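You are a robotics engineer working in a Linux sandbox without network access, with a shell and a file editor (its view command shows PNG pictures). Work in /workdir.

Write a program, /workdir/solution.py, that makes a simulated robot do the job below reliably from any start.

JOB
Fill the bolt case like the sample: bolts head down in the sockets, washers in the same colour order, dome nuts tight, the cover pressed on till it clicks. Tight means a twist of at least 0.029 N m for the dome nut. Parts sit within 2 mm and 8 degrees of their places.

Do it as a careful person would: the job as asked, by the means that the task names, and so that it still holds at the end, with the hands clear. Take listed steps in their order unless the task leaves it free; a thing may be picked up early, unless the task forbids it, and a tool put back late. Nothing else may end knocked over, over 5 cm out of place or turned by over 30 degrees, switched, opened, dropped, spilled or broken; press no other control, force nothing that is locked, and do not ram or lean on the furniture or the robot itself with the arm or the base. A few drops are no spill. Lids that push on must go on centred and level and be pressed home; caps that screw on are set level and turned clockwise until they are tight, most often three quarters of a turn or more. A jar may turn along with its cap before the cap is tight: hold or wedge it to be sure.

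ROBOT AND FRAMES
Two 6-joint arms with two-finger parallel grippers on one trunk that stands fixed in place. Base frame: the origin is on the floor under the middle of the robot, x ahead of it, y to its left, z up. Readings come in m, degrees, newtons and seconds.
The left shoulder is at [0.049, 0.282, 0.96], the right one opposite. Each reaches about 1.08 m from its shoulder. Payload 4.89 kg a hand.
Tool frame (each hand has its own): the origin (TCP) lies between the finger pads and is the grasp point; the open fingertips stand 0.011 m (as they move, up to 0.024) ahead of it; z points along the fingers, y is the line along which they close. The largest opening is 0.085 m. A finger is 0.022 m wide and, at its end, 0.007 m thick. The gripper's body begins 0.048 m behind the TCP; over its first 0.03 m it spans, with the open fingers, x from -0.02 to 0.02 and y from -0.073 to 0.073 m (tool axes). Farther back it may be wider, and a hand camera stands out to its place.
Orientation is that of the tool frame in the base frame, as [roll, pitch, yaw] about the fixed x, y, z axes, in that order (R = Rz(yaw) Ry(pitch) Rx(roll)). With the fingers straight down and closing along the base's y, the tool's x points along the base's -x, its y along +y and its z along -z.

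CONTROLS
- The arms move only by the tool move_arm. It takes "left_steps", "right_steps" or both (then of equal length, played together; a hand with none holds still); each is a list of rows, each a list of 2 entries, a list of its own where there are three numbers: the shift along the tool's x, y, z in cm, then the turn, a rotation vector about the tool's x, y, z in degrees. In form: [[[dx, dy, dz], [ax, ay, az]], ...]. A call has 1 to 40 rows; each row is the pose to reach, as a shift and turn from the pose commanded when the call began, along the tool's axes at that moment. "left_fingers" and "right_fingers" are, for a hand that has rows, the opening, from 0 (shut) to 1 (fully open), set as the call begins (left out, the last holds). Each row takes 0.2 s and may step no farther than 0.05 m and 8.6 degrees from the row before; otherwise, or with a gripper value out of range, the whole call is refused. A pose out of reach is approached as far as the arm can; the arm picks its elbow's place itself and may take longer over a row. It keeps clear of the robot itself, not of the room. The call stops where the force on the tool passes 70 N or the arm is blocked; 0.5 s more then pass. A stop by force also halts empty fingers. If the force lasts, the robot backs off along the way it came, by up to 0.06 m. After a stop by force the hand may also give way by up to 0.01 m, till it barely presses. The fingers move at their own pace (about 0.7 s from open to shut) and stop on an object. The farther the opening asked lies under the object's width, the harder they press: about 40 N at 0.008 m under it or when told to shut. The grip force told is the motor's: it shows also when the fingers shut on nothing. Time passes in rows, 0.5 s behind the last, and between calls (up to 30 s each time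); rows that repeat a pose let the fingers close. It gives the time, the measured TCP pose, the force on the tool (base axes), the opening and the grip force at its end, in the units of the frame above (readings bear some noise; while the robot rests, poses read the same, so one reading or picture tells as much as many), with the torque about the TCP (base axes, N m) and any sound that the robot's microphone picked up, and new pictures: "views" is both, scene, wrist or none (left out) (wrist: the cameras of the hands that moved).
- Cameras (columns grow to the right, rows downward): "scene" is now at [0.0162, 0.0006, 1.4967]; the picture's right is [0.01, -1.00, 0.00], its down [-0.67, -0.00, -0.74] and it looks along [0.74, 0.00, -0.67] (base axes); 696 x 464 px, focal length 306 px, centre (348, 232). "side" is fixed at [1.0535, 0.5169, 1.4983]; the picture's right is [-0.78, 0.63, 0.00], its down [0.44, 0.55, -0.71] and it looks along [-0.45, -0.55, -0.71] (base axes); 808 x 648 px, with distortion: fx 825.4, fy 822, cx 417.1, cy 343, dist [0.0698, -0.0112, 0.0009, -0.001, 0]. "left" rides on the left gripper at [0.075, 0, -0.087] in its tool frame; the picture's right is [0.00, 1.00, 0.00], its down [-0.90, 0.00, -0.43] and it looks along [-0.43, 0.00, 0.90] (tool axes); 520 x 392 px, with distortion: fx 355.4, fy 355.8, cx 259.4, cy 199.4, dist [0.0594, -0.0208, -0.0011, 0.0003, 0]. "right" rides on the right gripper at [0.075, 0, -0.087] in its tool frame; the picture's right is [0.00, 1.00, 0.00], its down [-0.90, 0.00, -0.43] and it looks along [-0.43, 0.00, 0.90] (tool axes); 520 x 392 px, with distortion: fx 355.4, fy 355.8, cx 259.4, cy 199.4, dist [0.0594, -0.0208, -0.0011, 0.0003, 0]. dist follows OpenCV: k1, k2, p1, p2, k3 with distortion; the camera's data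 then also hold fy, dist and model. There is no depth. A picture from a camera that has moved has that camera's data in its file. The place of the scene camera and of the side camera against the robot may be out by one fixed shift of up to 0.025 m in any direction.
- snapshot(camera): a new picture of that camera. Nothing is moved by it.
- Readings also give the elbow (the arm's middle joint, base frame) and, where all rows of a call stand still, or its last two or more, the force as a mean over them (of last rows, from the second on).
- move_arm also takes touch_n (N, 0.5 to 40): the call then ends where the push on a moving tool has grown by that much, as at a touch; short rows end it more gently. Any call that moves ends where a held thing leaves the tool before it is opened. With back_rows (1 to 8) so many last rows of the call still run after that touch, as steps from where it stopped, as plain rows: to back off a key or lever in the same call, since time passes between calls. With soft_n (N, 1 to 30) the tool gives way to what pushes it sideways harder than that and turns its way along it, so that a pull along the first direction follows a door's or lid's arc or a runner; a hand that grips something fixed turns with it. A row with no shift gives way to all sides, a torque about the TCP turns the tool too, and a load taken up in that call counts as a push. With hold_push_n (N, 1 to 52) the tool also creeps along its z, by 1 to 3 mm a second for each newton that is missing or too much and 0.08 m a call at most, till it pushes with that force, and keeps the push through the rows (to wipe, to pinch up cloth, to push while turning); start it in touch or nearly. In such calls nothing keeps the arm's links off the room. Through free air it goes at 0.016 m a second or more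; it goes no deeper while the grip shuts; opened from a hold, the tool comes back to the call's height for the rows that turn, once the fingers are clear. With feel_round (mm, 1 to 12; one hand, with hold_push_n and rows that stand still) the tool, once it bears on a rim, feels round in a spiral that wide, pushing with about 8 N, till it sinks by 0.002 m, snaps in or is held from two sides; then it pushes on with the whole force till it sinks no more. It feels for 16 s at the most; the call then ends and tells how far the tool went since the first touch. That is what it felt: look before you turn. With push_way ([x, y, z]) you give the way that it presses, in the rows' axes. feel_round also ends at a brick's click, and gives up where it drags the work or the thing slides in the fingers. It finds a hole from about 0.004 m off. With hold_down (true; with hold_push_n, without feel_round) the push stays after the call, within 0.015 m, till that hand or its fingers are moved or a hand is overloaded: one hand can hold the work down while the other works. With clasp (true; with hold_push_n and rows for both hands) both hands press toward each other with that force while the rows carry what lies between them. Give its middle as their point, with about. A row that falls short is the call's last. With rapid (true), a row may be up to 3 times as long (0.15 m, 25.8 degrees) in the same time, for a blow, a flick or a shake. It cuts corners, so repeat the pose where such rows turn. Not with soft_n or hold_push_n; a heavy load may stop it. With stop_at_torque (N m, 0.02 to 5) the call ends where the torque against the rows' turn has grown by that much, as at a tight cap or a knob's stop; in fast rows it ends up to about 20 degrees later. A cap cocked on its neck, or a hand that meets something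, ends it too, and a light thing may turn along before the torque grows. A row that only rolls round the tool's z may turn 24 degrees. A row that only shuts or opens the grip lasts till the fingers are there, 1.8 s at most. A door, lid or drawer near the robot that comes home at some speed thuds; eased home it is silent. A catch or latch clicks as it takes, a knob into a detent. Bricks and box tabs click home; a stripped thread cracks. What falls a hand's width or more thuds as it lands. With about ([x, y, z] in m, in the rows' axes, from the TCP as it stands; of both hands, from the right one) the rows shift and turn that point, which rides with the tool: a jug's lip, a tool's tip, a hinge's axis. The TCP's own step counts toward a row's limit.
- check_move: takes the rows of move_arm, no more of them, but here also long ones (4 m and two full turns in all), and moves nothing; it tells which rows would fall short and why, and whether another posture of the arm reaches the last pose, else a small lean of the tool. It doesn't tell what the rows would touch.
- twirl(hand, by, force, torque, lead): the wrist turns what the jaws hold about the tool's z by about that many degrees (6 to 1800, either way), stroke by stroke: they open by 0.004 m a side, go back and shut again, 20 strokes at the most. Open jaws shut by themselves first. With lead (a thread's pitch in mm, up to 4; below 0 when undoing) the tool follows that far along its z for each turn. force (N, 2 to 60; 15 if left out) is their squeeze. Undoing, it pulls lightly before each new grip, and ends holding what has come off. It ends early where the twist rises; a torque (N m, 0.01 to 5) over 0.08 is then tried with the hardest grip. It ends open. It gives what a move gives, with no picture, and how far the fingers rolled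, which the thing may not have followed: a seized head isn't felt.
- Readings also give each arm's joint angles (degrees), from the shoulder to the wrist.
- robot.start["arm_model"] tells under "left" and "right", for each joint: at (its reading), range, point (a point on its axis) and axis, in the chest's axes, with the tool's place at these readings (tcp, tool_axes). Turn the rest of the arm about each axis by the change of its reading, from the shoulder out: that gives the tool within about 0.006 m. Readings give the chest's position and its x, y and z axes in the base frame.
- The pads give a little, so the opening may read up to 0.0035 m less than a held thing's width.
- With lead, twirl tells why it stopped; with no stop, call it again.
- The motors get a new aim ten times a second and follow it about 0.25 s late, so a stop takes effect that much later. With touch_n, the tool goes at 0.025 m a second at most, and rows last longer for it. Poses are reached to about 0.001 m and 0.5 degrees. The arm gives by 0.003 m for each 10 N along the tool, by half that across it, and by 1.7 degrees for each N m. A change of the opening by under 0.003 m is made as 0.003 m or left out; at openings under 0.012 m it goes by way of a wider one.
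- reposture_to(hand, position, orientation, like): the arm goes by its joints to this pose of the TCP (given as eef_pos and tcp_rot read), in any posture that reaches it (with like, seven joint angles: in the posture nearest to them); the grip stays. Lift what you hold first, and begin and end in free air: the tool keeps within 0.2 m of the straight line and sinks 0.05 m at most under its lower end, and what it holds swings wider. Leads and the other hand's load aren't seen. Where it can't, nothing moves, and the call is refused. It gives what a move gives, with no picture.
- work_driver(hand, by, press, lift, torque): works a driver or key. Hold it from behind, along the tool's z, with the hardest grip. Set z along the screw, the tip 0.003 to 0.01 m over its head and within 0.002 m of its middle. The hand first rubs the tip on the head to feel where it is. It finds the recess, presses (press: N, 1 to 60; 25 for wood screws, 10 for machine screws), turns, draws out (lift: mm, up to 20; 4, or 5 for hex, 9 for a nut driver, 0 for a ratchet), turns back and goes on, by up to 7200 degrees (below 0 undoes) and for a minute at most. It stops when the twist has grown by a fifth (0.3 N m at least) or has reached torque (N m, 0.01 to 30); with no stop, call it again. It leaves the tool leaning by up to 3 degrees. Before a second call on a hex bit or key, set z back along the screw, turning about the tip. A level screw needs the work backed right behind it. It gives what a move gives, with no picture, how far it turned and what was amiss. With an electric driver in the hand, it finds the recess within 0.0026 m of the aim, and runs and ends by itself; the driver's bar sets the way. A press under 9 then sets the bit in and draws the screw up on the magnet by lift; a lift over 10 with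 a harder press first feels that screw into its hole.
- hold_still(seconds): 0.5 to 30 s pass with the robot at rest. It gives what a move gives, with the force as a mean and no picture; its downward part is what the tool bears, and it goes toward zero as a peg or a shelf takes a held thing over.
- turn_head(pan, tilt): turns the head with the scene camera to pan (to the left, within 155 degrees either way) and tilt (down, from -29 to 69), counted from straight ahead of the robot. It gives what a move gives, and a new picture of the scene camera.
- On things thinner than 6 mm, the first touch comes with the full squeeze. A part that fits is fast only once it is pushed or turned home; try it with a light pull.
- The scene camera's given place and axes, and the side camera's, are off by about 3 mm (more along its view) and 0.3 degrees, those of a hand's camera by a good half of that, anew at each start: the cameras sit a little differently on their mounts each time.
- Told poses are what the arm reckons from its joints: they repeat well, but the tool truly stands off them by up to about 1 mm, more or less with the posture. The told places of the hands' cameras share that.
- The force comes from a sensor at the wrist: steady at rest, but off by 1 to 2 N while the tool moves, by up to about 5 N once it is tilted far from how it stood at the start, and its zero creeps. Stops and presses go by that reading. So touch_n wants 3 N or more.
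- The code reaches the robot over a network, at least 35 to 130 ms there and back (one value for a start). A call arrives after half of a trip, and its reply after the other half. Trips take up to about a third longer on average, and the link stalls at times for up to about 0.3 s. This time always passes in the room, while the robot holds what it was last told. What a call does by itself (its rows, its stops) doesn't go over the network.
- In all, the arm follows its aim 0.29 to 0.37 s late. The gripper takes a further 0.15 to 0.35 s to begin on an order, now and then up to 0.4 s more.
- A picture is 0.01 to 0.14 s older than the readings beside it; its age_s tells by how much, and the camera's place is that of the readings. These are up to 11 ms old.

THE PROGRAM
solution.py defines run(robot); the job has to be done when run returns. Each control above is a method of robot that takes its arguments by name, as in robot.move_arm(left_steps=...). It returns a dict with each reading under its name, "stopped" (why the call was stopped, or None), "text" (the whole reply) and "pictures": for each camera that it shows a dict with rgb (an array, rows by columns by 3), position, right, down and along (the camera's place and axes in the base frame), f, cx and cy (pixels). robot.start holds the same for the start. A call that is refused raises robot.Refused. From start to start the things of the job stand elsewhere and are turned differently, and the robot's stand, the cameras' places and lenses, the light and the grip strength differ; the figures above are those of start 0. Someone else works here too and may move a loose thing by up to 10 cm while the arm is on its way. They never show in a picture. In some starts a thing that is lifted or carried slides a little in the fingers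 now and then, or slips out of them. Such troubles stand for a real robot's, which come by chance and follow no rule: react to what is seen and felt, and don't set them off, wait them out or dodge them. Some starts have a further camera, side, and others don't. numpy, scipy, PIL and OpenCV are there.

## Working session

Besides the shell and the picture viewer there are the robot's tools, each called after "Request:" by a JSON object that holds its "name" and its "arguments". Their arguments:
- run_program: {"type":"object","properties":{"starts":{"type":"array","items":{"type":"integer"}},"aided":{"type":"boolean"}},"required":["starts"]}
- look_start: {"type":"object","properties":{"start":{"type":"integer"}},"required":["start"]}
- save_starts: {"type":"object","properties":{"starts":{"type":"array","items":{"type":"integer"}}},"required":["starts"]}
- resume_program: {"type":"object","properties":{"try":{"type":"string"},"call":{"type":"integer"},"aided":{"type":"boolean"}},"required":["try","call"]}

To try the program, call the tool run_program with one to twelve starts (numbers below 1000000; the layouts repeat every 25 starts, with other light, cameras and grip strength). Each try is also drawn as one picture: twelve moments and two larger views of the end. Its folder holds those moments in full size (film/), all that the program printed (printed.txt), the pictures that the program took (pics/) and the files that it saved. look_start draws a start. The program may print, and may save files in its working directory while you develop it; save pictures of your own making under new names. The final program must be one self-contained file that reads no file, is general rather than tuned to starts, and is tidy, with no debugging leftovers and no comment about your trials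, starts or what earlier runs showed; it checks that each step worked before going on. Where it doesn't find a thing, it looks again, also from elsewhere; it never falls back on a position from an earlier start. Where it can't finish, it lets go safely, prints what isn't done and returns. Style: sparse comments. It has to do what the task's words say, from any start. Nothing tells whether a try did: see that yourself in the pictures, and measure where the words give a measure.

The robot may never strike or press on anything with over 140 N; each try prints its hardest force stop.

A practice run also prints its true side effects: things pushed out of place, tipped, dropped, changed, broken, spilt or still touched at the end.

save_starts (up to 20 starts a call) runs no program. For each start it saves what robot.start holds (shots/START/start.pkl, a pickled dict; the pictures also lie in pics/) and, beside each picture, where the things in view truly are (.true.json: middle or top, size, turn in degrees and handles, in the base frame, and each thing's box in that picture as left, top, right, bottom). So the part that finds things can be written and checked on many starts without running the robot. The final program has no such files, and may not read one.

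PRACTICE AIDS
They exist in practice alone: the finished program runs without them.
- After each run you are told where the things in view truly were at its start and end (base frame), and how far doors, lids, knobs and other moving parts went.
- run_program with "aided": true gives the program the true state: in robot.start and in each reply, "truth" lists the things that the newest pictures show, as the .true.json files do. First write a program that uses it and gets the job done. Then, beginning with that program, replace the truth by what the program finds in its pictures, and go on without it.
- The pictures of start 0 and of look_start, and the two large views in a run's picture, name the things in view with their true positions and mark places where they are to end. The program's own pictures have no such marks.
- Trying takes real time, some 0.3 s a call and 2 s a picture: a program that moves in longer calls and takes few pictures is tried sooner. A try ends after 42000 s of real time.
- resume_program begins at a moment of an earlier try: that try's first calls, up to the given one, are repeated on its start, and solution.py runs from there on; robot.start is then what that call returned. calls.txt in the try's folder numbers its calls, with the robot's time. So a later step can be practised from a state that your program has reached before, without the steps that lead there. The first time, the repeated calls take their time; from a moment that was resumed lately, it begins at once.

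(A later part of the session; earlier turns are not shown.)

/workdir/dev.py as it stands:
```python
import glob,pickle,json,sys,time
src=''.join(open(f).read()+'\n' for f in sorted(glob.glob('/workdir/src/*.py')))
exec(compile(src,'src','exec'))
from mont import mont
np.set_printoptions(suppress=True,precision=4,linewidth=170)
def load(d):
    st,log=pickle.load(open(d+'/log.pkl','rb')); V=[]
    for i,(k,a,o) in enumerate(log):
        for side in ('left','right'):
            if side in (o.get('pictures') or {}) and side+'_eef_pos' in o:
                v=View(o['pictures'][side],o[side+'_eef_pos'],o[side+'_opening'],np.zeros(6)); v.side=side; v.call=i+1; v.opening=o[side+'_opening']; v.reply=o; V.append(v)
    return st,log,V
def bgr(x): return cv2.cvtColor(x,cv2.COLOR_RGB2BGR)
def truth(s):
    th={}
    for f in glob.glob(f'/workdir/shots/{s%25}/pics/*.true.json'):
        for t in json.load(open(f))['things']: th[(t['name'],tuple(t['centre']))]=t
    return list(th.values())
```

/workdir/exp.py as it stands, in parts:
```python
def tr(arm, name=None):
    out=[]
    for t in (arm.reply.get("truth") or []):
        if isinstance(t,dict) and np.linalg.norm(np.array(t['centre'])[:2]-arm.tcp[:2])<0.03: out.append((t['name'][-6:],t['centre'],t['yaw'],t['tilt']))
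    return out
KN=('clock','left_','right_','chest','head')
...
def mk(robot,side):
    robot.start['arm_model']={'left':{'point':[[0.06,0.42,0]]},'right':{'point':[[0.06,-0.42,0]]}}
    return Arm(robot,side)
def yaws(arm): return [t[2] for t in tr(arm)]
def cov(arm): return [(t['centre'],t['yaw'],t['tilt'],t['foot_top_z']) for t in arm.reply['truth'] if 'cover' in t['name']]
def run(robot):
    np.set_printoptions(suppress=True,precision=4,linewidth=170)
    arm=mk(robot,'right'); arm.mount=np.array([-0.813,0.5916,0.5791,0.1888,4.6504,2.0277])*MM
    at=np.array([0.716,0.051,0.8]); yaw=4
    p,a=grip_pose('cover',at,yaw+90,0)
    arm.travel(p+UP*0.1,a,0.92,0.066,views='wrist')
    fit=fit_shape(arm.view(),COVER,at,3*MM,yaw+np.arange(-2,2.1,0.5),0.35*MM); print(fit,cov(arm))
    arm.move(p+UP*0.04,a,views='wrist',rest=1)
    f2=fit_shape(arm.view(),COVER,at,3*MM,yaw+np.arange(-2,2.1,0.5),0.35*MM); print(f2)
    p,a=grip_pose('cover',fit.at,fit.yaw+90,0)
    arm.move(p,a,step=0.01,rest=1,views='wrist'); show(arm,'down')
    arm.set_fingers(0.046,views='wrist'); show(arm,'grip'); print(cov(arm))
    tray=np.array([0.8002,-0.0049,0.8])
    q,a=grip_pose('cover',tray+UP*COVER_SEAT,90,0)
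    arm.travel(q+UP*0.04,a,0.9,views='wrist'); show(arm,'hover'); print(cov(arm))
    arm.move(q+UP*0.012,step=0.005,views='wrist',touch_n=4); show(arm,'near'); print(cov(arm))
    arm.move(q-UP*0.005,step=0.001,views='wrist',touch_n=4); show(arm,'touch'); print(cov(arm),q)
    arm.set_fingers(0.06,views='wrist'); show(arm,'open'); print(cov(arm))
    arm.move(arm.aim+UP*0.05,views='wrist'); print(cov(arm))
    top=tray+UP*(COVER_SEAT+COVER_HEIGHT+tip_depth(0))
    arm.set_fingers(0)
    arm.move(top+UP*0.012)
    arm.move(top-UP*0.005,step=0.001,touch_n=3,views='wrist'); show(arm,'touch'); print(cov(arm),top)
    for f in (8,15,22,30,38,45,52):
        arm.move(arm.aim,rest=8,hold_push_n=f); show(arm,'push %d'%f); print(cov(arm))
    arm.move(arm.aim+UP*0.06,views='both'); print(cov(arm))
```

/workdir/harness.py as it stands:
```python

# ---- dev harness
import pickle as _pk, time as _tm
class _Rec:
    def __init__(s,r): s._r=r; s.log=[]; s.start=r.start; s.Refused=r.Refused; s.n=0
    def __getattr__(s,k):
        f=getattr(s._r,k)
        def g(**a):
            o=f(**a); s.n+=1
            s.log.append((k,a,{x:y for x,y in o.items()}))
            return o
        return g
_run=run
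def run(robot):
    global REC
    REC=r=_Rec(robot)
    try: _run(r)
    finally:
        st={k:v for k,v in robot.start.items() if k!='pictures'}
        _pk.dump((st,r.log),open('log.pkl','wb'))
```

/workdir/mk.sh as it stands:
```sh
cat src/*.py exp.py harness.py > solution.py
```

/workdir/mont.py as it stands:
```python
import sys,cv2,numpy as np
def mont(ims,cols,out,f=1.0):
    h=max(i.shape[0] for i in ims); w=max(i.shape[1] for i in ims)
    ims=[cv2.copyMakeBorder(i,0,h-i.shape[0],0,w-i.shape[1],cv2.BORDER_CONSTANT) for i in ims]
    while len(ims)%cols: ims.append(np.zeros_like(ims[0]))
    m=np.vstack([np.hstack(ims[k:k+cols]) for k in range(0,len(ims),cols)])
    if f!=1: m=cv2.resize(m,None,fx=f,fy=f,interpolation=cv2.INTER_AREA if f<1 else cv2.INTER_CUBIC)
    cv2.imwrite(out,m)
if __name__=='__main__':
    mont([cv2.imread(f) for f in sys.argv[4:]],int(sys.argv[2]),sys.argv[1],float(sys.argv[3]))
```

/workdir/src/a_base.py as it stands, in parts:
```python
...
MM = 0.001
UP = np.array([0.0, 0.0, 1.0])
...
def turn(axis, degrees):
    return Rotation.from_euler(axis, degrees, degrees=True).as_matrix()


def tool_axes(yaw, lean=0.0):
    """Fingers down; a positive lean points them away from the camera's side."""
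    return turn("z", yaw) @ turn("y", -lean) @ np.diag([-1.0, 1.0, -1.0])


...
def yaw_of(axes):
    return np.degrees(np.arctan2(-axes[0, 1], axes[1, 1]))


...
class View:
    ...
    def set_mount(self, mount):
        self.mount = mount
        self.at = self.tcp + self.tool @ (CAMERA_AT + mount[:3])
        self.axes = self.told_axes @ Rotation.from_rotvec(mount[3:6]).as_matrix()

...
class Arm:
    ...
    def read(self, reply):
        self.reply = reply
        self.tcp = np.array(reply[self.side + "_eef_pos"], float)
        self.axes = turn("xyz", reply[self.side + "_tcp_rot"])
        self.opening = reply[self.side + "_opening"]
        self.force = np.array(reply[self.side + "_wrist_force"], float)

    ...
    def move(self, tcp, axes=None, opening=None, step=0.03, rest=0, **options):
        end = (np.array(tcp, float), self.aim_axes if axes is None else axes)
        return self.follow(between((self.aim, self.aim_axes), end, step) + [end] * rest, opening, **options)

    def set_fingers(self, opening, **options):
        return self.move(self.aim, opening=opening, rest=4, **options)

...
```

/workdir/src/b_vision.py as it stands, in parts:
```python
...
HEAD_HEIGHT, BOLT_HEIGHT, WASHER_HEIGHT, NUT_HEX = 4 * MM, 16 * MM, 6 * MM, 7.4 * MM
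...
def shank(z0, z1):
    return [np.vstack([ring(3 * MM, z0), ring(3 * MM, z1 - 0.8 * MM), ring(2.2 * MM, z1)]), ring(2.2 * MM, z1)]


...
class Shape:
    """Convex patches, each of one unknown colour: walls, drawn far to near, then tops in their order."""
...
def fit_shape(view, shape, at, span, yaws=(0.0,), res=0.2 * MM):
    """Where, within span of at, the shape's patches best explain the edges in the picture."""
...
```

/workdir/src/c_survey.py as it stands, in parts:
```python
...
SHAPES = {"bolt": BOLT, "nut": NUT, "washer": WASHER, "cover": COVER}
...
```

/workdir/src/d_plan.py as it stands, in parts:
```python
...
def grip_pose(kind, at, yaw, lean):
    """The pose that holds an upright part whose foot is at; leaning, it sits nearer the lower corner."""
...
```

View /workdir/v/a.png

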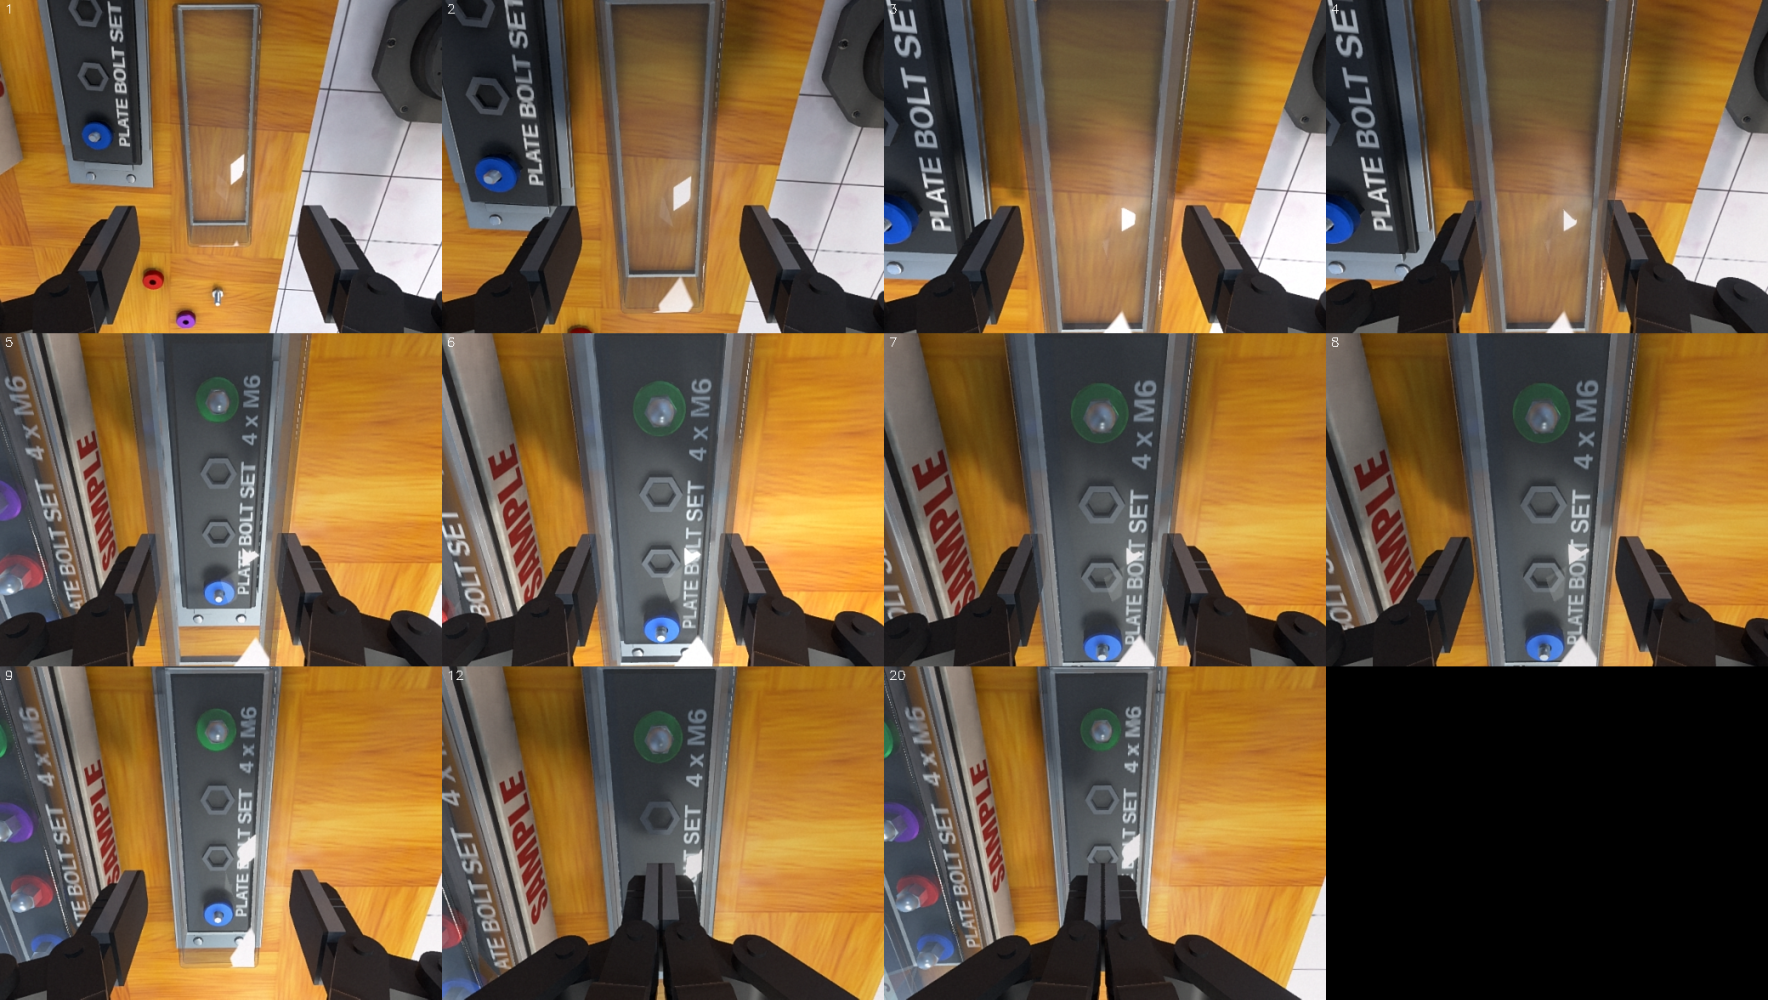

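```bash
cd /workdir && cat > t3.py <<'E'
from dev import *
st,log,V=load('runs/013_start0')
for i,(k,a,o) in enumerate(log[3:16]):
    if k=='move_arm': print(i+4,len(a['right_steps']),np.round(a['right_steps'][-1][0],2),a.get('hold_push_n'),a.get('right_fingers'),o['right_eef_pos'],o['right_wrist_force'],str(o['stopped'])[:150])
print([k for k in log[5][2].keys()][20:])
st,log,V=load('runs/014_start0')
print({k:v for k,v in log[14][2].items() if not k.startswith(('left','right','chest','truth','text'))})
st,log,V=load('runs/008_start0')
M={'right':np.array([-0.813,0.5916,0.5791,0.1888,4.6504,2.0277])*MM,'left':np.array([-0.253,-0.0746,-0.9587,1.0673,1.7512,0.4619])*MM}
SH=Shape([],shank(HEAD_HEIGHT,BOLT_HEIGHT),14*MM)
byc={v.call:v for v in V}
print(sorted(byc))
for kind,lean,calls in [('bolt',0,(35,36)),('bolt',0,(46,47)),('washer',10,(64,65)),('washer',0,(75,76)),('nut',0,(96,97))]:
    p,a=grip_pose(kind,np.zeros(3),0,lean); foot=a.T@-p
    for c in calls:
        if c not in byc: continue
        v=byc[c]; v.set_mount(M[v.side]); at=v.tcp+v.tool@foot
        for sh in ([SHAPES[kind]]+([SH] if kind=='bolt' else [])):
            f=fit_shape(v,sh,at,4*MM,(yaw_of(v.tool)+30,))
            print(kind,c,np.round((f.at-at)@turn('z',yaw_of(v.tool))*1000,2),'%.2f'%f.share)
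E
python t3.py
```

```text
4 2 [ 0.44 -0.01  1.96] None None [0.7998, -0.0625, 0.8541] [-0.2, -1.2, 1.2] None
5 5 [0. 0. 0.] None 0.0 [0.8, -0.062, 0.854] [-0.2, -1.1, 0.9] None
6 4 [0. 0. 0.] 12 None [0.8003, -0.0619, 0.8534] [-1.4, -1.6, 11.4] None
7 16 [-0.05  0.02  0.01] 12 None [0.8005, -0.0616, 0.8527] [0.1, -1.3, 11.6] None
8 5 [0. 0. 0.] None 0.18823529411764706 [0.8006, -0.0617, 0.8523] [-0.2, -0.1, 0.5] None
9 18 [-0.04 -0.05 -0.06] None 0.18823529411764706 [0.7998, -0.0626, 0.8479] [1.5, -3.0, 3.3] None
10 5 [0. 0. 0.] None 0.0 [0.8002, -0.0628, 0.8494] [2.3, -2.7, 5.6] None
11 4 [0. 0. 0.] 12 None [0.8001, -0.0628, 0.8494] [0.6, -3.5, 12.8] None
12 16 [-0.14  0.08  0.03] 12 None [0.7991, -0.0617, 0.8491] [-0.3, -0.2, 1.4] stopped in row 11 (right hand): the torque grew by the amount asked; the commanded pose is now the measured one
13 5 [0. 0. 0.] None 0.18823529411764706 [0.7992, -0.0618, 0.8492] [-0.1, -0.8, -0.1] None
14 18 [-0.17 -0.06 -0.42] None 0.18823529411764706 [0.8006, -0.0624, 0.853] [0.4, -2.1, 0.7] None
15 5 [0. 0. 0.] None 0.0 [0.8006, -0.0624, 0.853] [0.6, -1.7, 0.4] None
16 4 [0. 0. 0.] 12 None [0.8009, -0.0624, 0.8524] [-2.2, -2.3, 11.5] None
['right_elbow', "right joints allow a turn about the tool's z of", 'chest position', 'chest axes', 'head pan, tilt', 'truth', 'pictures']
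{'stopped': None, 'clock': 441.5, 'head pan, tilt': [0.4, 42.0], 'heard': 'snap', 'pictures': {}}
[2, 3, 4, 5, 6, 9, 10, 11, 12, 13, 14, 15, 16, 18, 19, 22, 23, 24, 25, 26, 27, 28, 29, 30, 33, 35, 36, 38, 40, 41, 44, 46, 47, 55, 57, 59, 62, 64, 65, 67, 69, 70, 73, 75, 76, 88, 90, 91, 94, 96, 97, 103, 111]
bolt 35 [ 0.06 -1.06  0.  ] 0.10
bolt 35 [-0.18  0.14  0.  ] 0.12
bolt 36 [ 0.09 -1.16  0.  ] 0.10
bolt 36 [-0.3   0.33  0.  ] 0.12
bolt 46 [ 0.6  -1.02  0.  ] 0.07
bolt 46 [0.18 0.04 0.  ] 0.08
bolt 47 [ 0.63 -1.13  0.  ] 0.13
bolt 47 [ 0.26 -0.12  0.  ] 0.11
washer 64 [1.2  0.27 0.  ] 0.19
washer 65 [1.41 0.33 0.  ] 0.16
washer 75 [-0.71  0.22  0.  ] 0.32
washer 76 [-0.68  0.24  0.  ] 0.26
nut 96 [0.47 0.57 0.  ] 0.12
nut 97 [0.85 0.51 0.  ] 0.09
```

```bash
cd /workdir && python - <<'E'
s=open('exp.py').read()
s=s[:s.index('def cov(arm)')]
s+='''
def run(robot):
    np.set_printoptions(suppress=True,precision=4,linewidth=170)
    arm=mk(robot,'left')
    p,a=grip_pose('bolt',np.zeros(3),0,0); foot=a.T@-p
    top=np.array([0.7996,-0.0623,0.8159]); yaw0=yaw_of(arm.axes)
    def rep(tag):
        f=(arm.tcp+arm.axes@foot-top)*1000
        ex=[l[:170] for l in arm.reply['text'].split('\\n') if not l.startswith(KN) and not l.startswith('truth') and 'joints allow' not in l and 'changed by as' not in l]
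        print('  ',tag,np.round(f,1),arm.force,'t',arm.reply['clock'],[t[1:] for t in tr(arm)],ex)
    arm.set_fingers(0)
    for mode in ('push','feel'):
      for dx,dy,dyaw in [(0,0,0),(0.6,0,0),(0,0.7,0),(-1.2,0,0),(0,1.5,0),(0,0,8),(0,0,15)]:
        print(mode,dx,dy,dyaw)
        a=tool_axes(yaw0+dyaw); q=top+np.array([dx,dy,0])*MM-a@foot
        arm.move(q+UP*8*MM,a,rest=1); arm.move(q+UP*2*MM,a,rest=1)
        arm.move(q-UP*10*MM,step=1*MM,touch_n=4,views='wrist'); rep('touch')
        if mode=='push': arm.move(arm.aim,rest=5,hold_push_n=10)
        else: arm.move(arm.aim,rest=1,hold_push_n=8,feel_round=2)
        rep(mode)
        arm.move(arm.aim+UP*12*MM); arm.aim,arm.aim_axes=arm.tcp,arm.axes
        arm.move(arm.aim+UP*5*MM); rep('up')
'''
open('exp.py','w').write(s)
E
sh mk.sh
```

```text
(no output)
```

Request:
{"name": "resume_program", "arguments": {"try": "008_start0", "call": 37, "aided": true}}

```text
start 0: the program ran to its end; ended at 353 s after 85 calls; force stops 0; side effects: sets bolt2 is still touched; picture: runs/015_start0/film.png
truly, at the start (base frame, m): short plate bolt middle [0.772, 0.265, 0.808], turned 87.0 degrees; blue trim washer middle [0.706, 0.177, 0.803], turned 92.0 degrees; short plate bolt middle [0.742, -0.201, 0.808], turned 65.0 degrees; red trim washer middle [0.768, 0.203, 0.803], turned 68.0 degrees; short plate bolt middle [0.817, 0.252, 0.808], turned -137.0 degrees; purple trim washer middle [0.736, 0.255, 0.803], turned -92.0 degrees; short plate bolt middle [0.705, 0.217, 0.808], turned 70.0 degrees; green trim washer middle [0.811, 0.146, 0.803], turned 136.0 degrees; dome nut middle [0.778, -0.147, 0.806], turned -98.0 degrees; dome nut middle [0.867, -0.206, 0.806], turned 45.0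 degrees; dome nut middle [0.912, -0.23, 0.806], turned 61.0 degrees; dome nut middle [0.782, -0.201, 0.806], turned 43.0 degrees; clear case cover middle [0.716, 0.051, 0.817], turned -86.0 degrees; bolt case tray middle [0.8, -0.005, 0.81], turned -90.0 degrees; finished sample middle [0.895, -0.005, 0.834], turned -90.0 degrees
truly, at the end (base frame, m): short plate bolt middle [0.772, 0.265, 0.808], turned 87.0 degrees; blue trim washer middle [0.706, 0.177, 0.803], turned 92.0 degrees; short plate bolt middle [0.742, -0.201, 0.808], turned 65.0 degrees; red trim washer middle [0.768, 0.203, 0.803], turned 68.0 degrees; short plate bolt middle [0.799, -0.062, 0.834], turned -146.0 degrees; purple trim washer middle [0.736, 0.255, 0.803], turned -92.0 degrees; short plate bolt middle [0.705, 0.217, 0.808], turned 70.0 degrees; green trim washer middle [0.811, 0.146, 0.803], turned 136.0 degrees; dome nut middle [0.778, -0.147, 0.806], turned -98.0 degrees; dome nut middle [0.867, -0.206, 0.806], turned 45.0 degrees; dome nut middle [0.912, -0.23, 0.806], turned 61.0 degrees; dome nut middle [0.782, -0.201, 0.806], turned 43.0 degrees; clear case cover middle [0.716, 0.051, 0.817], turned -86.0 degrees; bolt case tray middle [0.798, -0.005, 0.812], turned -90.0 degrees; finished sample middle [0.895, -0.005, 0.834], turned -90.0 degrees; packing slip middle [0.985, -0.045, 0.8], turned -87.0 degrees
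truly, parts that move: parcel scale tare button slides from 0 (shut) to 2 (open) mm: -0 at the start, -0 to -0 on the way, -0 at the end
-0.063, 0.833], -149.0, 0)] []
feel 0.6 0 0
   touch [ 0.  -0.4 -6.8] [ 0.9 -0.4  0.9] t 232.6 [([0.8, -0.062, 0.821], -149.0, 0)] []
   feel [ 0.1  0.3 -6.8] [-2.1 -2.3  8.4] t 250.0 [([0.8, -0.062, 0.821], -151.0, 0)] ['the left tool went since the first touch: [0.0002, 0.0009, -0.0001]']
   up [0.2 1.5 5. ] [ 0.4 -2.6 -0.5] t 252.0 [([0.8, -0.06, 0.833], -150.0, 1)] []
feel 0 0.7 0
   touch [ 0.1  1.3 -2.8] [0.  0.  1.1] t 256.9 [([0.8, -0.06, 0.825], -150.0, 0)] []
   feel [ 0.8 -0.7 -6.6] [-0.5  0.1  2. ] t 273.8 [([0.801, -0.063, 0.821], -150.0, 1)] ['the left tool went since the first touch: [0.0011, -0.0023, -0.0037]', 'stopped in row 2 (left hand): it sank and bears again, or is held from two sides; the commanded pose is now the measured one']
   up [ 0.9 -0.7 10. ] [ 0.2  0.1 -0.1] t 275.8 [([0.801, -0.063, 0.838], -150.0, 1)] []
feel -1.2 0 0
   touch [-1.1  0.4 -2.7] [ 0.4 -0.5  1.6] t 280.8 [([0.799, -0.062, 0.825], -150.0, 0)] []
   feel [ 0.8 -0.4 -6.7] [ 0.  -0.2  1.7] t 288.8 [([0.801, -0.063, 0.821], -150.0, 1)] ['the left tool went since the first touch: [0.0021, -0.0009, -0.0038]', 'stopped in row 2 (left hand): it sank and bears again, or is held from two sides; the commanded pose is now the measured one']
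   up [ 0.5 -0.3  9.6] [ 0.3 -0.1  0.2] t 290.8 [([0.801, -0.062, 0.837], -150.0, 1)] []
feel 0 1.5 0
   touch [ 0.7  1.2 -3. ] [0.3 0.1 1.2] t 295.7 [([0.801, -0.061, 0.825], -150.0, 0)] []
   feel [ 0.6  0.4 -6.9] [-4.1 -3.3  9.8] t 313.2 [([0.8, -0.062, 0.821], -149.0, 0)] ['the left tool went since the first touch: [0.0001, -0.0009, -0.0039]']
   up [1.9 1.3 5.3] [-0.1 -2.6 -0.3] t 315.2 [([0.802, -0.061, 0.833], -150.0, 1)] []
feel 0 0 8
   touch [ 0.4  0.5 -3.8] [0.1 0.  0.9] t 320.7 [([0.8, -0.061, 0.824], -145.0, 0)] []
   feel [-0.2  0.1 -6.6] [ 1.7 -0.1  1.3] t 326.2 [([0.799, -0.062, 0.821], -146.0, 1)] ['the left tool went since the first touch: [-0.0013, 0.0003, 0.0001]', 'stopped in row 2 (left hand): it sank and bears again, or is held from two sides; the commanded pose is now the measured one']
   up [-0.5  0.3 10.3] [0.2 0.  0.1] t 328.2 [([0.799, -0.062, 0.838], -146.0, 1)] []
feel 0 0 15
   touch [ 0.1  0.1 -4.1] [0.  0.7 1.4] t 333.4 [([0.8, -0.062, 0.823], -139.0, 0)] []
   feel [ 0.   0.  -6.7] [2.  0.5 8.2] t 350.8 [([0.8, -0.062, 0.821], -145.0, 0)] ['the left tool went since the first touch: [-0.0001, -0.0001, -0.0026]']
   up [-1.1  0.2  5.8] [ 0.3 -0.1  0. ] t 352.9 [([0.799, -0.062, 0.834], -146.0, 0)] []
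```

```bash
cd /workdir && cat runs/015_start0/printed.txt | cut -c1-290 | head -48
```

```text
push 0 0 0
   touch [ 0.1 -0.2 -4.5] [ 0.  -0.1  0.8] t 141.7 [([0.8, -0.062, 0.821], -151.0, 0)] []
   push [ 0.7 -0.5 -5. ] [-1.8  0.8  9.3] t 143.9 [([0.801, -0.062, 0.821], -151.0, 0)] []
   up [ 0.6 -0.3  6.8] [-0.1 -0.2  0.2] t 146.0 [([0.801, -0.062, 0.833], -151.0, 0)] []
push 0.6 0 0
   touch [ 0.6  0.2 -4.9] [ 0.8 -0.1  1.4] t 151.2 [([0.801, -0.062, 0.821], -151.0, 0)] []
   push [ 0.8  0.1 -5.4] [-1.3  1.   9.1] t 153.3 [([0.801, -0.062, 0.821], -151.0, 0)] []
   up [0.6 0.3 6.4] [ 0.4  0.  -0.3] t 155.3 [([0.8, -0.062, 0.833], -151.0, 0)] []
push 0 0.7 0
   touch [ 0.1  0.7 -3.4] [ 0.6 -0.5 -0.3] t 160.3 [([0.8, -0.062, 0.823], -150.0, 0)] []
   push [ 0.4  0.6 -6.6] [-0.8  0.2  9.4] t 162.3 [([0.8, -0.061, 0.821], -150.0, 0)] []
   up [0.3 0.5 5.4] [ 0.5 -0.2  0. ] t 164.3 [([0.8, -0.061, 0.833], -150.0, 0)] []
push -1.2 0 0
   touch [-1.6  0.5 -2.6] [ 0.6 -0.2  0.8] t 169.4 [([0.798, -0.061, 0.825], -150.0, 0)] []
   push [-1.3  0.4 -2.8] [-0.4  0.7 10.2] t 171.4 [([0.798, -0.062, 0.825], -151.0, 1)] []
   up [-1.5  0.4  8.3] [ 0.1 -0.4 -0.4] t 173.4 [([0.798, -0.062, 0.836], -151.0, 2)] []
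push 0 1.5 0
   touch [ 0.1  1.2 -2.7] [0.5 0.4 1.5] t 178.5 [([0.8, -0.061, 0.825], -151.0, 2)] []
   push [ 0.2  1.1 -2.8] [-1.8  1.4 11. ] t 180.6 [([0.8, -0.061, 0.825], -150.0, 2)] []
   up [0.1 1.1 8.5] [ 0.   0.3 -0.4] t 182.6 [([0.8, -0.061, 0.836], -150.0, 2)] []
push 0 0 8
   touch [-0.6  0.1 -2.9] [0.7 0.  1.3] t 187.8 [([0.799, -0.062, 0.825], -143.0, 2)] []
   push [-0.4 -0.  -2.9] [-1.1  1.2 10.8] t 189.9 [([0.799, -0.062, 0.825], -143.0, 2)] []
   up [-0.6  0.3  8.3] [ 0.2  0.2 -0.2] t 191.9 [([0.799, -0.061, 0.836], -143.0, 2)] []
push 0 0 15
   touch [ 0.4 -0.3 -3.9] [0.3 0.5 0.9] t 197.0 [([0.8, -0.062, 0.824], -135.0, 2)] []
   push [ 0.4 -0.3 -4. ] [-1.9  1.8 10.4] t 199.1 [([0.8, -0.062, 0.824], -136.0, 2)] []
   up [0.3 0.1 7.8] [ 0.1  0.3 -0.2] t 201.1 [([0.8, -0.062, 0.836], -136.0, 2)] []
feel 0 0 0
   touch [ 0.2 -0.1 -6.4] [0.4 0.  1.2] t 207.1 [([0.8, -0.062, 0.821], -151.0, 2)] []
   feel [ 1.   0.1 -6.8] [-4.   3.1  7.3] t 224.6 [([0.801, -0.062, 0.821], -150.0, 0)] ['the left tool went since the first touch: [0.0009, -0.0001, -0.0003]']
   up [ 1.8 -0.5  5.5] [0.1 0.1 0.1] t 226.6 [([0.802, -0.063, 0.833], -149.0, 0)] []
feel 0.6 0 0
   touch [ 0.  -0.4 -6.8] [ 0.9 -0.4  0.9] t 232.6 [([0.8, -0.062, 0.821], -149.0, 0)] []
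   feel [ 0.1  0.3 -6.8] [-2.1 -2.3  8.4] t 250.0 [([0.8, -0.062, 0.821], -151.0, 0)] ['the left tool went since the first touch: [0.0002, 0.0009, -0.0001]']
   up [0.2 1.5 5. ] [ 0.4 -2.6 -0.5] t 252.0 [([0.8, -0.06, 0.833], -150.0, 1)] []
feel 0 0.7 0
   touch [ 0.1  1.3 -2.8] [0.  0.  1.1] t 256.9 [([0.8, -0.06, 0.825], -150.0, 0)] []
   feel [ 0.8 -0.7 -6.6] [-0.5  0.1  2. ] t 273.8 [([0.801, -0.063, 0.821], -150.0, 1)] ['the left tool went since the first touch: [0.0011, -0.0023, -0.0037]', 'stopped in row 2 (left hand): it sank and bears again, or is held from two sides; the commanded pose is now the measured one']
   up [ 0.9 -0.7 10. ] [ 0.2  0.1 -0.1] t 275.8 [([0.801, -0.063, 0.838], -150.0, 1)] []
feel -1.2 0 0
   touch [-1.1  0.4 -2.7] [ 0.4 -0.5  1.6] t 280.8 [([0.799, -0.062, 0.825], -150.0, 0)] []
   feel [ 0.8 -0.4 -6.7] [ 0.  -0.2  1.7] t 288.8 [([0.801, -0.063, 0.821], -150.0, 1)] ['the left tool went since the first touch: [0.0021, -0.0009, -0.0038]', 'stopped in row 2 (left hand): it sank and bears again, or is held from two sides; the commanded pose is now the measured one']
   up [ 0.5 -0.3  9.6] [ 0.3 -0.1  0.2] t 290.8 [([0.801, -0.062, 0.837], -150.0, 1)] []
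feel 0 1.5 0
   touch [ 0.7  1.2 -3. ] [0.3 0.1 1.2] t 295.7 [([0.801, -0.061, 0.825], -150.0, 0)] []
   feel [ 0.6  0.4 -6.9] [-4.1 -3.3  9.8] t 313.2 [([0.8, -0.062, 0.821], -149.0, 0)] ['the left tool went since the first touch: [0.0001, -0.0009, -0.0039]']
   up [1.9 1.3 5.3] [-0.1 -2.6 -0.3] t 315.2 [([0.802, -0.061, 0.833], -150.0, 1)] []
```

```bash
cd /workdir && python - <<'E'
s=open('exp.py').read()
s=s[:s.index('def run(robot)')]
s+='''
def run(robot):
    np.set_printoptions(suppress=True,precision=4,linewidth=170)
    arm=mk(robot,'right')
    p,a=grip_pose('nut',np.zeros(3),0,0); foot=a.T@-p
    top=np.array([0.8002,-0.0619,0.829]); yaw0=75
    def rep(tag):
        f=(arm.tcp+arm.axes@foot-top)*1000
        print('  ',tag,np.round(f,1),arm.force,'op %.1f'%(arm.opening*1000),[(t[1][0],t[1][1],t[1][2],t[2],t[3]) for t in tr(arm) if 'ash' not in t[0]],arm.reply.get('heard'))
    arm.set_fingers(0)
    for dx,dy,by in [(0,0,0),(0,0,30),(0,0,120),(0.7,0,120),(0,-0.8,120),(-1.3,0,120),(0,1.3,120),(2,0,120),(0,-2,120)]:
        print(dx,dy,by)
        a=tool_axes(yaw0); q=top+np.array([dx,dy,0])*MM-a@foot
        arm.move(q+UP*8*MM,a,rest=1); arm.move(q+UP*2*MM,a,rest=1)
        arm.move(q-UP*8*MM,step=1*MM,touch_n=3,views='wrist'); rep('touch')
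        q=arm.aim-UP*0.3*MM
        arm.move(q,tool_axes(yaw0-by),rest=1); rep('turned')
        arm.move(q+UP*2.5*MM,rest=1); rep('pull')
        arm.move(q+UP*0.3*MM,rest=1)
        arm.move(q+UP*1.0*MM,tool_axes(yaw0+60),rest=1)
        arm.move(q+UP*8*MM,rest=1); rep('off')
'''
open('exp.py','w').write(s)
E
sh mk.sh
```

```text
(no output)
```

Request:
{"name": "resume_program", "arguments": {"try": "008_start0", "call": 102, "aided": true}}

```text
start 0: the program ran to its end; ended at 426 s after 73 calls; force stops 0; side effects: sets nut3 is still touched; picture: runs/016_start0/film.png
truly, at the start (base frame, m): short plate bolt middle [0.772, 0.265, 0.808], turned 87.0 degrees; blue trim washer middle [0.706, 0.177, 0.803], turned 92.0 degrees; short plate bolt middle [0.742, -0.201, 0.808], turned 65.0 degrees; red trim washer middle [0.768, 0.203, 0.803], turned 68.0 degrees; short plate bolt middle [0.817, 0.252, 0.808], turned -137.0 degrees; purple trim washer middle [0.736, 0.255, 0.803], turned -92.0 degrees; short plate bolt middle [0.705, 0.217, 0.808], turned 70.0 degrees; green trim washer middle [0.811, 0.146, 0.803], turned 136.0 degrees; dome nut middle [0.778, -0.147, 0.806], turned -98.0 degrees; dome nut middle [0.867, -0.206, 0.806], turned 45.0 degrees; dome nut middle [0.912, -0.23, 0.806], turned 61.0 degrees; dome nut middle [0.782, -0.201, 0.806], turned 43.0 degrees; clear case cover middle [0.716, 0.051, 0.817], turned -86.0 degrees; bolt case tray middle [0.8, -0.005, 0.81], turned -90.0 degrees; finished sample middle [0.895, -0.005, 0.834], turned -90.0 degrees
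truly, at the end (base frame, m): short plate bolt middle [0.8, 0.051, 0.821], turned 88.0 degrees; blue trim washer middle [0.8, 0.051, 0.82], turned 81.0 degrees; red trim washer middle [0.768, 0.203, 0.803], turned 68.0 degrees; short plate bolt middle [0.8, -0.063, 0.821], turned -149.0 degrees; purple trim washer middle [0.736, 0.255, 0.803], turned -92.0 degrees; short plate bolt middle [0.705, 0.217, 0.808], turned 70.0 degrees; green trim washer middle [0.8, -0.063, 0.82], turned 93.0 degrees; dome nut middle [0.778, -0.147, 0.806], turned -98.0 degrees; dome nut middle [0.867, -0.206, 0.806], turned 45.0 degrees; dome nut middle [0.912, -0.23, 0.806], turned 61.0 degrees; dome nut middle [0.799, -0.064, 0.841], turned 165.0 degrees; clear case cover middle [0.716, 0.051, 0.817], turned -86.0 degrees; bolt case tray middle [0.8, -0.006, 0.81], turned -90.0 degrees; finished sample middle [0.895, -0.005, 0.834], turned -90.0 degrees; packing slip middle [0.985, -0.045, 0.8], turned -87.0 degrees; parcel scale tare button middle [0.969, 0.075, 0.819], slid to -0.0 (shut 0.0, open 0.002)
truly, parts that move: parcel scale tare button slides from 0 (shut) to 2 (open) mm: -0 at the start, -0 to -0 on the way, -0 at the end
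42, 165.0, 0)] None
0 -0.8 120
   touch [ 0.3 -0.7 -1.1] [ 0.5 -0.7  2. ] op 9.9 [(0.8, -0.063, 0.821, -150.0, 0), (0.8, -0.063, 0.834, 105.0, 0)] None
   turned [ 0.1 -0.7 -1.4] [-0.5 -0.8  0.1] op 9.9 [(0.8, -0.062, 0.821, -157.0, 0), (0.8, -0.062, 0.834, -16.0, 0)] None
   pull [ 0.1 -0.6  0.5] [-0.3  0.  -0.2] op 9.9 [(0.8, -0.062, 0.823, -157.0, 0), (0.8, -0.062, 0.836, -15.0, 0)] None
   off [-0.3 -0.6  6.8] [ 0.  -1.2 -0.1] op 9.9 [(0.8, -0.062, 0.821, -145.0, 0), (0.8, -0.063, 0.842, 165.0, 0)] None
-1.3 0 120
   touch [-0.8  0.  -1. ] [ 0.5 -0.8  1.8] op 9.9 [(0.799, -0.062, 0.821, -150.0, 0), (0.799, -0.062, 0.834, 105.0, 0)] None
   turned [-0.9 -0.1 -1.1] [ 0.7 -1.2  0. ] op 9.9 [(0.799, -0.062, 0.821, -151.0, 0), (0.799, -0.062, 0.834, -15.0, 0)] None
   pull [-1.3 -0.1  1. ] [ 0.2 -1.  -0.2] op 9.9 [(0.799, -0.062, 0.823, -151.0, 0), (0.799, -0.062, 0.836, -15.0, 0)] None
   off [-1.2  0.1  6.8] [ 0.2 -0.9  0.3] op 9.9 [(0.799, -0.062, 0.821, -150.0, 0), (0.799, -0.062, 0.842, 165.0, 1)] None
0 1.3 120
   touch [-0.1  1.  -1.2] [ 0.5 -0.9  1.7] op 9.9 [(0.8, -0.061, 0.821, -150.0, 1), (0.8, -0.061, 0.834, 105.0, 1)] None
   turned [ 0.1  0.7 -1.4] [ 0.1 -3.2  0.4] op 9.9 [(0.8, -0.061, 0.821, -151.0, 1), (0.8, -0.061, 0.834, -16.0, 1)] None
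   pull [0.2 0.8 0.6] [-0.1 -3.4 -0.3] op 9.9 [(0.8, -0.061, 0.823, -151.0, 1), (0.8, -0.061, 0.836, -16.0, 1)] None
   off [-0.3  1.5  6.3] [-0.4 -1.   0.2] op 9.9 [(0.8, -0.062, 0.821, -149.0, 0), (0.8, -0.06, 0.842, 165.0, 1)] None
2 0 120
   touch [ 1.4  0.5 -0.7] [-2.4 -1.2  0.4] op 9.9 [(0.801, -0.062, 0.821, -150.0, 1), (0.801, -0.062, 0.835, 105.0, 1)] None
   turned [ 1.6  0.2 -0.6] [-3.3 -1.   0.4] op 9.9 [(0.801, -0.062, 0.822, -151.0, 1), (0.801, -0.062, 0.835, -15.0, 1)] None
   pull [1.4 0.1 1.3] [-1.  -0.6 -0.7] op 9.9 [(0.801, -0.062, 0.824, -151.0, 1), (0.801, -0.062, 0.837, -15.0, 1)] None
   off [1.9 0.5 7. ] [-0.2 -0.4 -0.2] op 9.9 [(0.801, -0.062, 0.821, -150.0, 0), (0.802, -0.061, 0.843, 165.0, 1)] None
0 -2 120
   touch [-0.  -1.1 -0.7] [-0.5  1.5 -0.1] op 9.9 [(0.8, -0.063, 0.821, -150.0, 1), (0.8, -0.063, 0.835, 105.0, 1)] None
   turned [-0.3 -1.1 -0.9] [0.3 3.4 0.7] op 9.9 [(0.8, -0.063, 0.821, -151.0, 1), (0.8, -0.063, 0.834, -15.0, 1)] None
   pull [-0.3 -1.1  1.2] [ 0.   2.1 -0.5] op 9.9 [(0.8, -0.063, 0.823, -151.0, 1), (0.8, -0.063, 0.836, -15.0, 1)] None
   off [-0.6 -1.1  5.2] [-0.2 -0.7  0.4] op 9.9 [(0.8, -0.063, 0.821, -149.0, 0), (0.799, -0.064, 0.841, 165.0, 1)] None
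```

```bash
cd /workdir && cat runs/016_start0/printed.txt | cut -c1-290 | head -30
```

```text
0 0 0
   touch [ 0.4  0.4 -1.2] [-0.1 -0.7  1.6] op 9.9 [(0.8, -0.062, 0.821, -151.0, 0), (0.8, -0.062, 0.834, 104.0, 0)] None
   turned [ 0.4  0.4 -1.2] [-0.3 -0.7  1.2] op 9.9 [(0.8, -0.062, 0.821, -151.0, 0), (0.8, -0.062, 0.834, 104.0, 0)] None
   pull [0.2 0.2 0.8] [ 0.1 -0.7  0. ] op 9.9 [(0.8, -0.062, 0.823, -151.0, 0), (0.8, -0.062, 0.836, 104.0, 0)] None
   off [0.2 0.4 6.6] [ 0.2 -0.6 -0.1] op 9.9 [(0.8, -0.062, 0.828, -93.0, 0), (0.8, -0.062, 0.842, 164.0, 0)] None
0 0 30
   touch [ 0.6 -0.2 -1.2] [-0.1 -1.1  2.1] op 9.9 [(0.8, -0.062, 0.821, -153.0, 0), (0.8, -0.062, 0.834, 104.0, 0)] None
   turned [ 0.5 -0.1 -1.1] [ 0.4 -0.8  0.4] op 9.9 [(0.8, -0.062, 0.821, -157.0, 0), (0.8, -0.062, 0.834, 74.0, 0)] None
   pull [-0.1  0.   0.8] [-0.5 -0.5  0.2] op 9.9 [(0.8, -0.062, 0.823, -156.0, 0), (0.8, -0.062, 0.836, 74.0, 0)] None
   off [ 0.8 -0.4  6. ] [-0.3 -0.3 -0.6] op 9.9 [(0.8, -0.062, 0.821, -144.0, 0), (0.801, -0.062, 0.842, 164.0, 0)] None
0 0 120
   touch [-0.1 -0.1 -1.2] [-0.5 -0.7  1.8] op 9.9 [(0.8, -0.062, 0.821, -145.0, 0), (0.8, -0.062, 0.834, 104.0, 0)] None
   turned [-0.3 -0.1 -1.4] [-0.3 -0.6  0.9] op 9.9 [(0.8, -0.062, 0.821, -157.0, 0), (0.8, -0.062, 0.834, -16.0, 0)] None
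   pull [-0.4  0.2  0.4] [-0.3 -0.6 -0.3] op 9.9 [(0.8, -0.062, 0.823, -157.0, 0), (0.8, -0.062, 0.836, -15.0, 0)] None
   off [-0.5 -0.2  6.3] [-0.5 -0.5  0.2] op 9.9 [(0.8, -0.062, 0.821, -144.0, 0), (0.8, -0.062, 0.842, 164.0, 0)] None
0.7 0 120
   touch [ 0.7 -0.2 -1.1] [-0.1 -0.7  1.6] op 9.9 [(0.801, -0.062, 0.821, -150.0, 0), (0.801, -0.062, 0.834, 105.0, 0)] None
   turned [ 0.5  0.1 -1.3] [-0.7 -0.5  0.7] op 9.9 [(0.8, -0.062, 0.821, -157.0, 0), (0.8, -0.062, 0.834, -16.0, 0)] None
   pull [0.5 0.3 0.8] [-1.3 -0.4  0.2] op 9.9 [(0.8, -0.062, 0.823, -157.0, 0), (0.8, -0.062, 0.836, -16.0, 0)] None
   off [ 1.  -0.2  6.6] [-0.2 -1.   0.2] op 9.9 [(0.8, -0.062, 0.821, -146.0, 0), (0.801, -0.062, 0.842, 165.0, 0)] None
0 -0.8 120
   touch [ 0.3 -0.7 -1.1] [ 0.5 -0.7  2. ] op 9.9 [(0.8, -0.063, 0.821, -150.0, 0), (0.8, -0.063, 0.834, 105.0, 0)] None
   turned [ 0.1 -0.7 -1.4] [-0.5 -0.8  0.1] op 9.9 [(0.8, -0.062, 0.821, -157.0, 0), (0.8, -0.062, 0.834, -16.0, 0)] None
   pull [ 0.1 -0.6  0.5] [-0.3  0.  -0.2] op 9.9 [(0.8, -0.062, 0.823, -157.0, 0), (0.8, -0.062, 0.836, -15.0, 0)] None
   off [-0.3 -0.6  6.8] [ 0.  -1.2 -0.1] op 9.9 [(0.8, -0.062, 0.821, -145.0, 0), (0.8, -0.063, 0.842, 165.0, 0)] None
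-1.3 0 120
   touch [-0.8  0.  -1. ] [ 0.5 -0.8  1.8] op 9.9 [(0.799, -0.062, 0.821, -150.0, 0), (0.799, -0.062, 0.834, 105.0, 0)] None
   turned [-0.9 -0.1 -1.1] [ 0.7 -1.2  0. ] op 9.9 [(0.799, -0.062, 0.821, -151.0, 0), (0.799, -0.062, 0.834, -15.0, 0)] None
   pull [-1.3 -0.1  1. ] [ 0.2 -1.  -0.2] op 9.9 [(0.799, -0.062, 0.823, -151.0, 0), (0.799, -0.062, 0.836, -15.0, 0)] None
   off [-1.2  0.1  6.8] [ 0.2 -0.9  0.3] op 9.9 [(0.799, -0.062, 0.821, -150.0, 0), (0.799, -0.062, 0.842, 165.0, 1)] None
```

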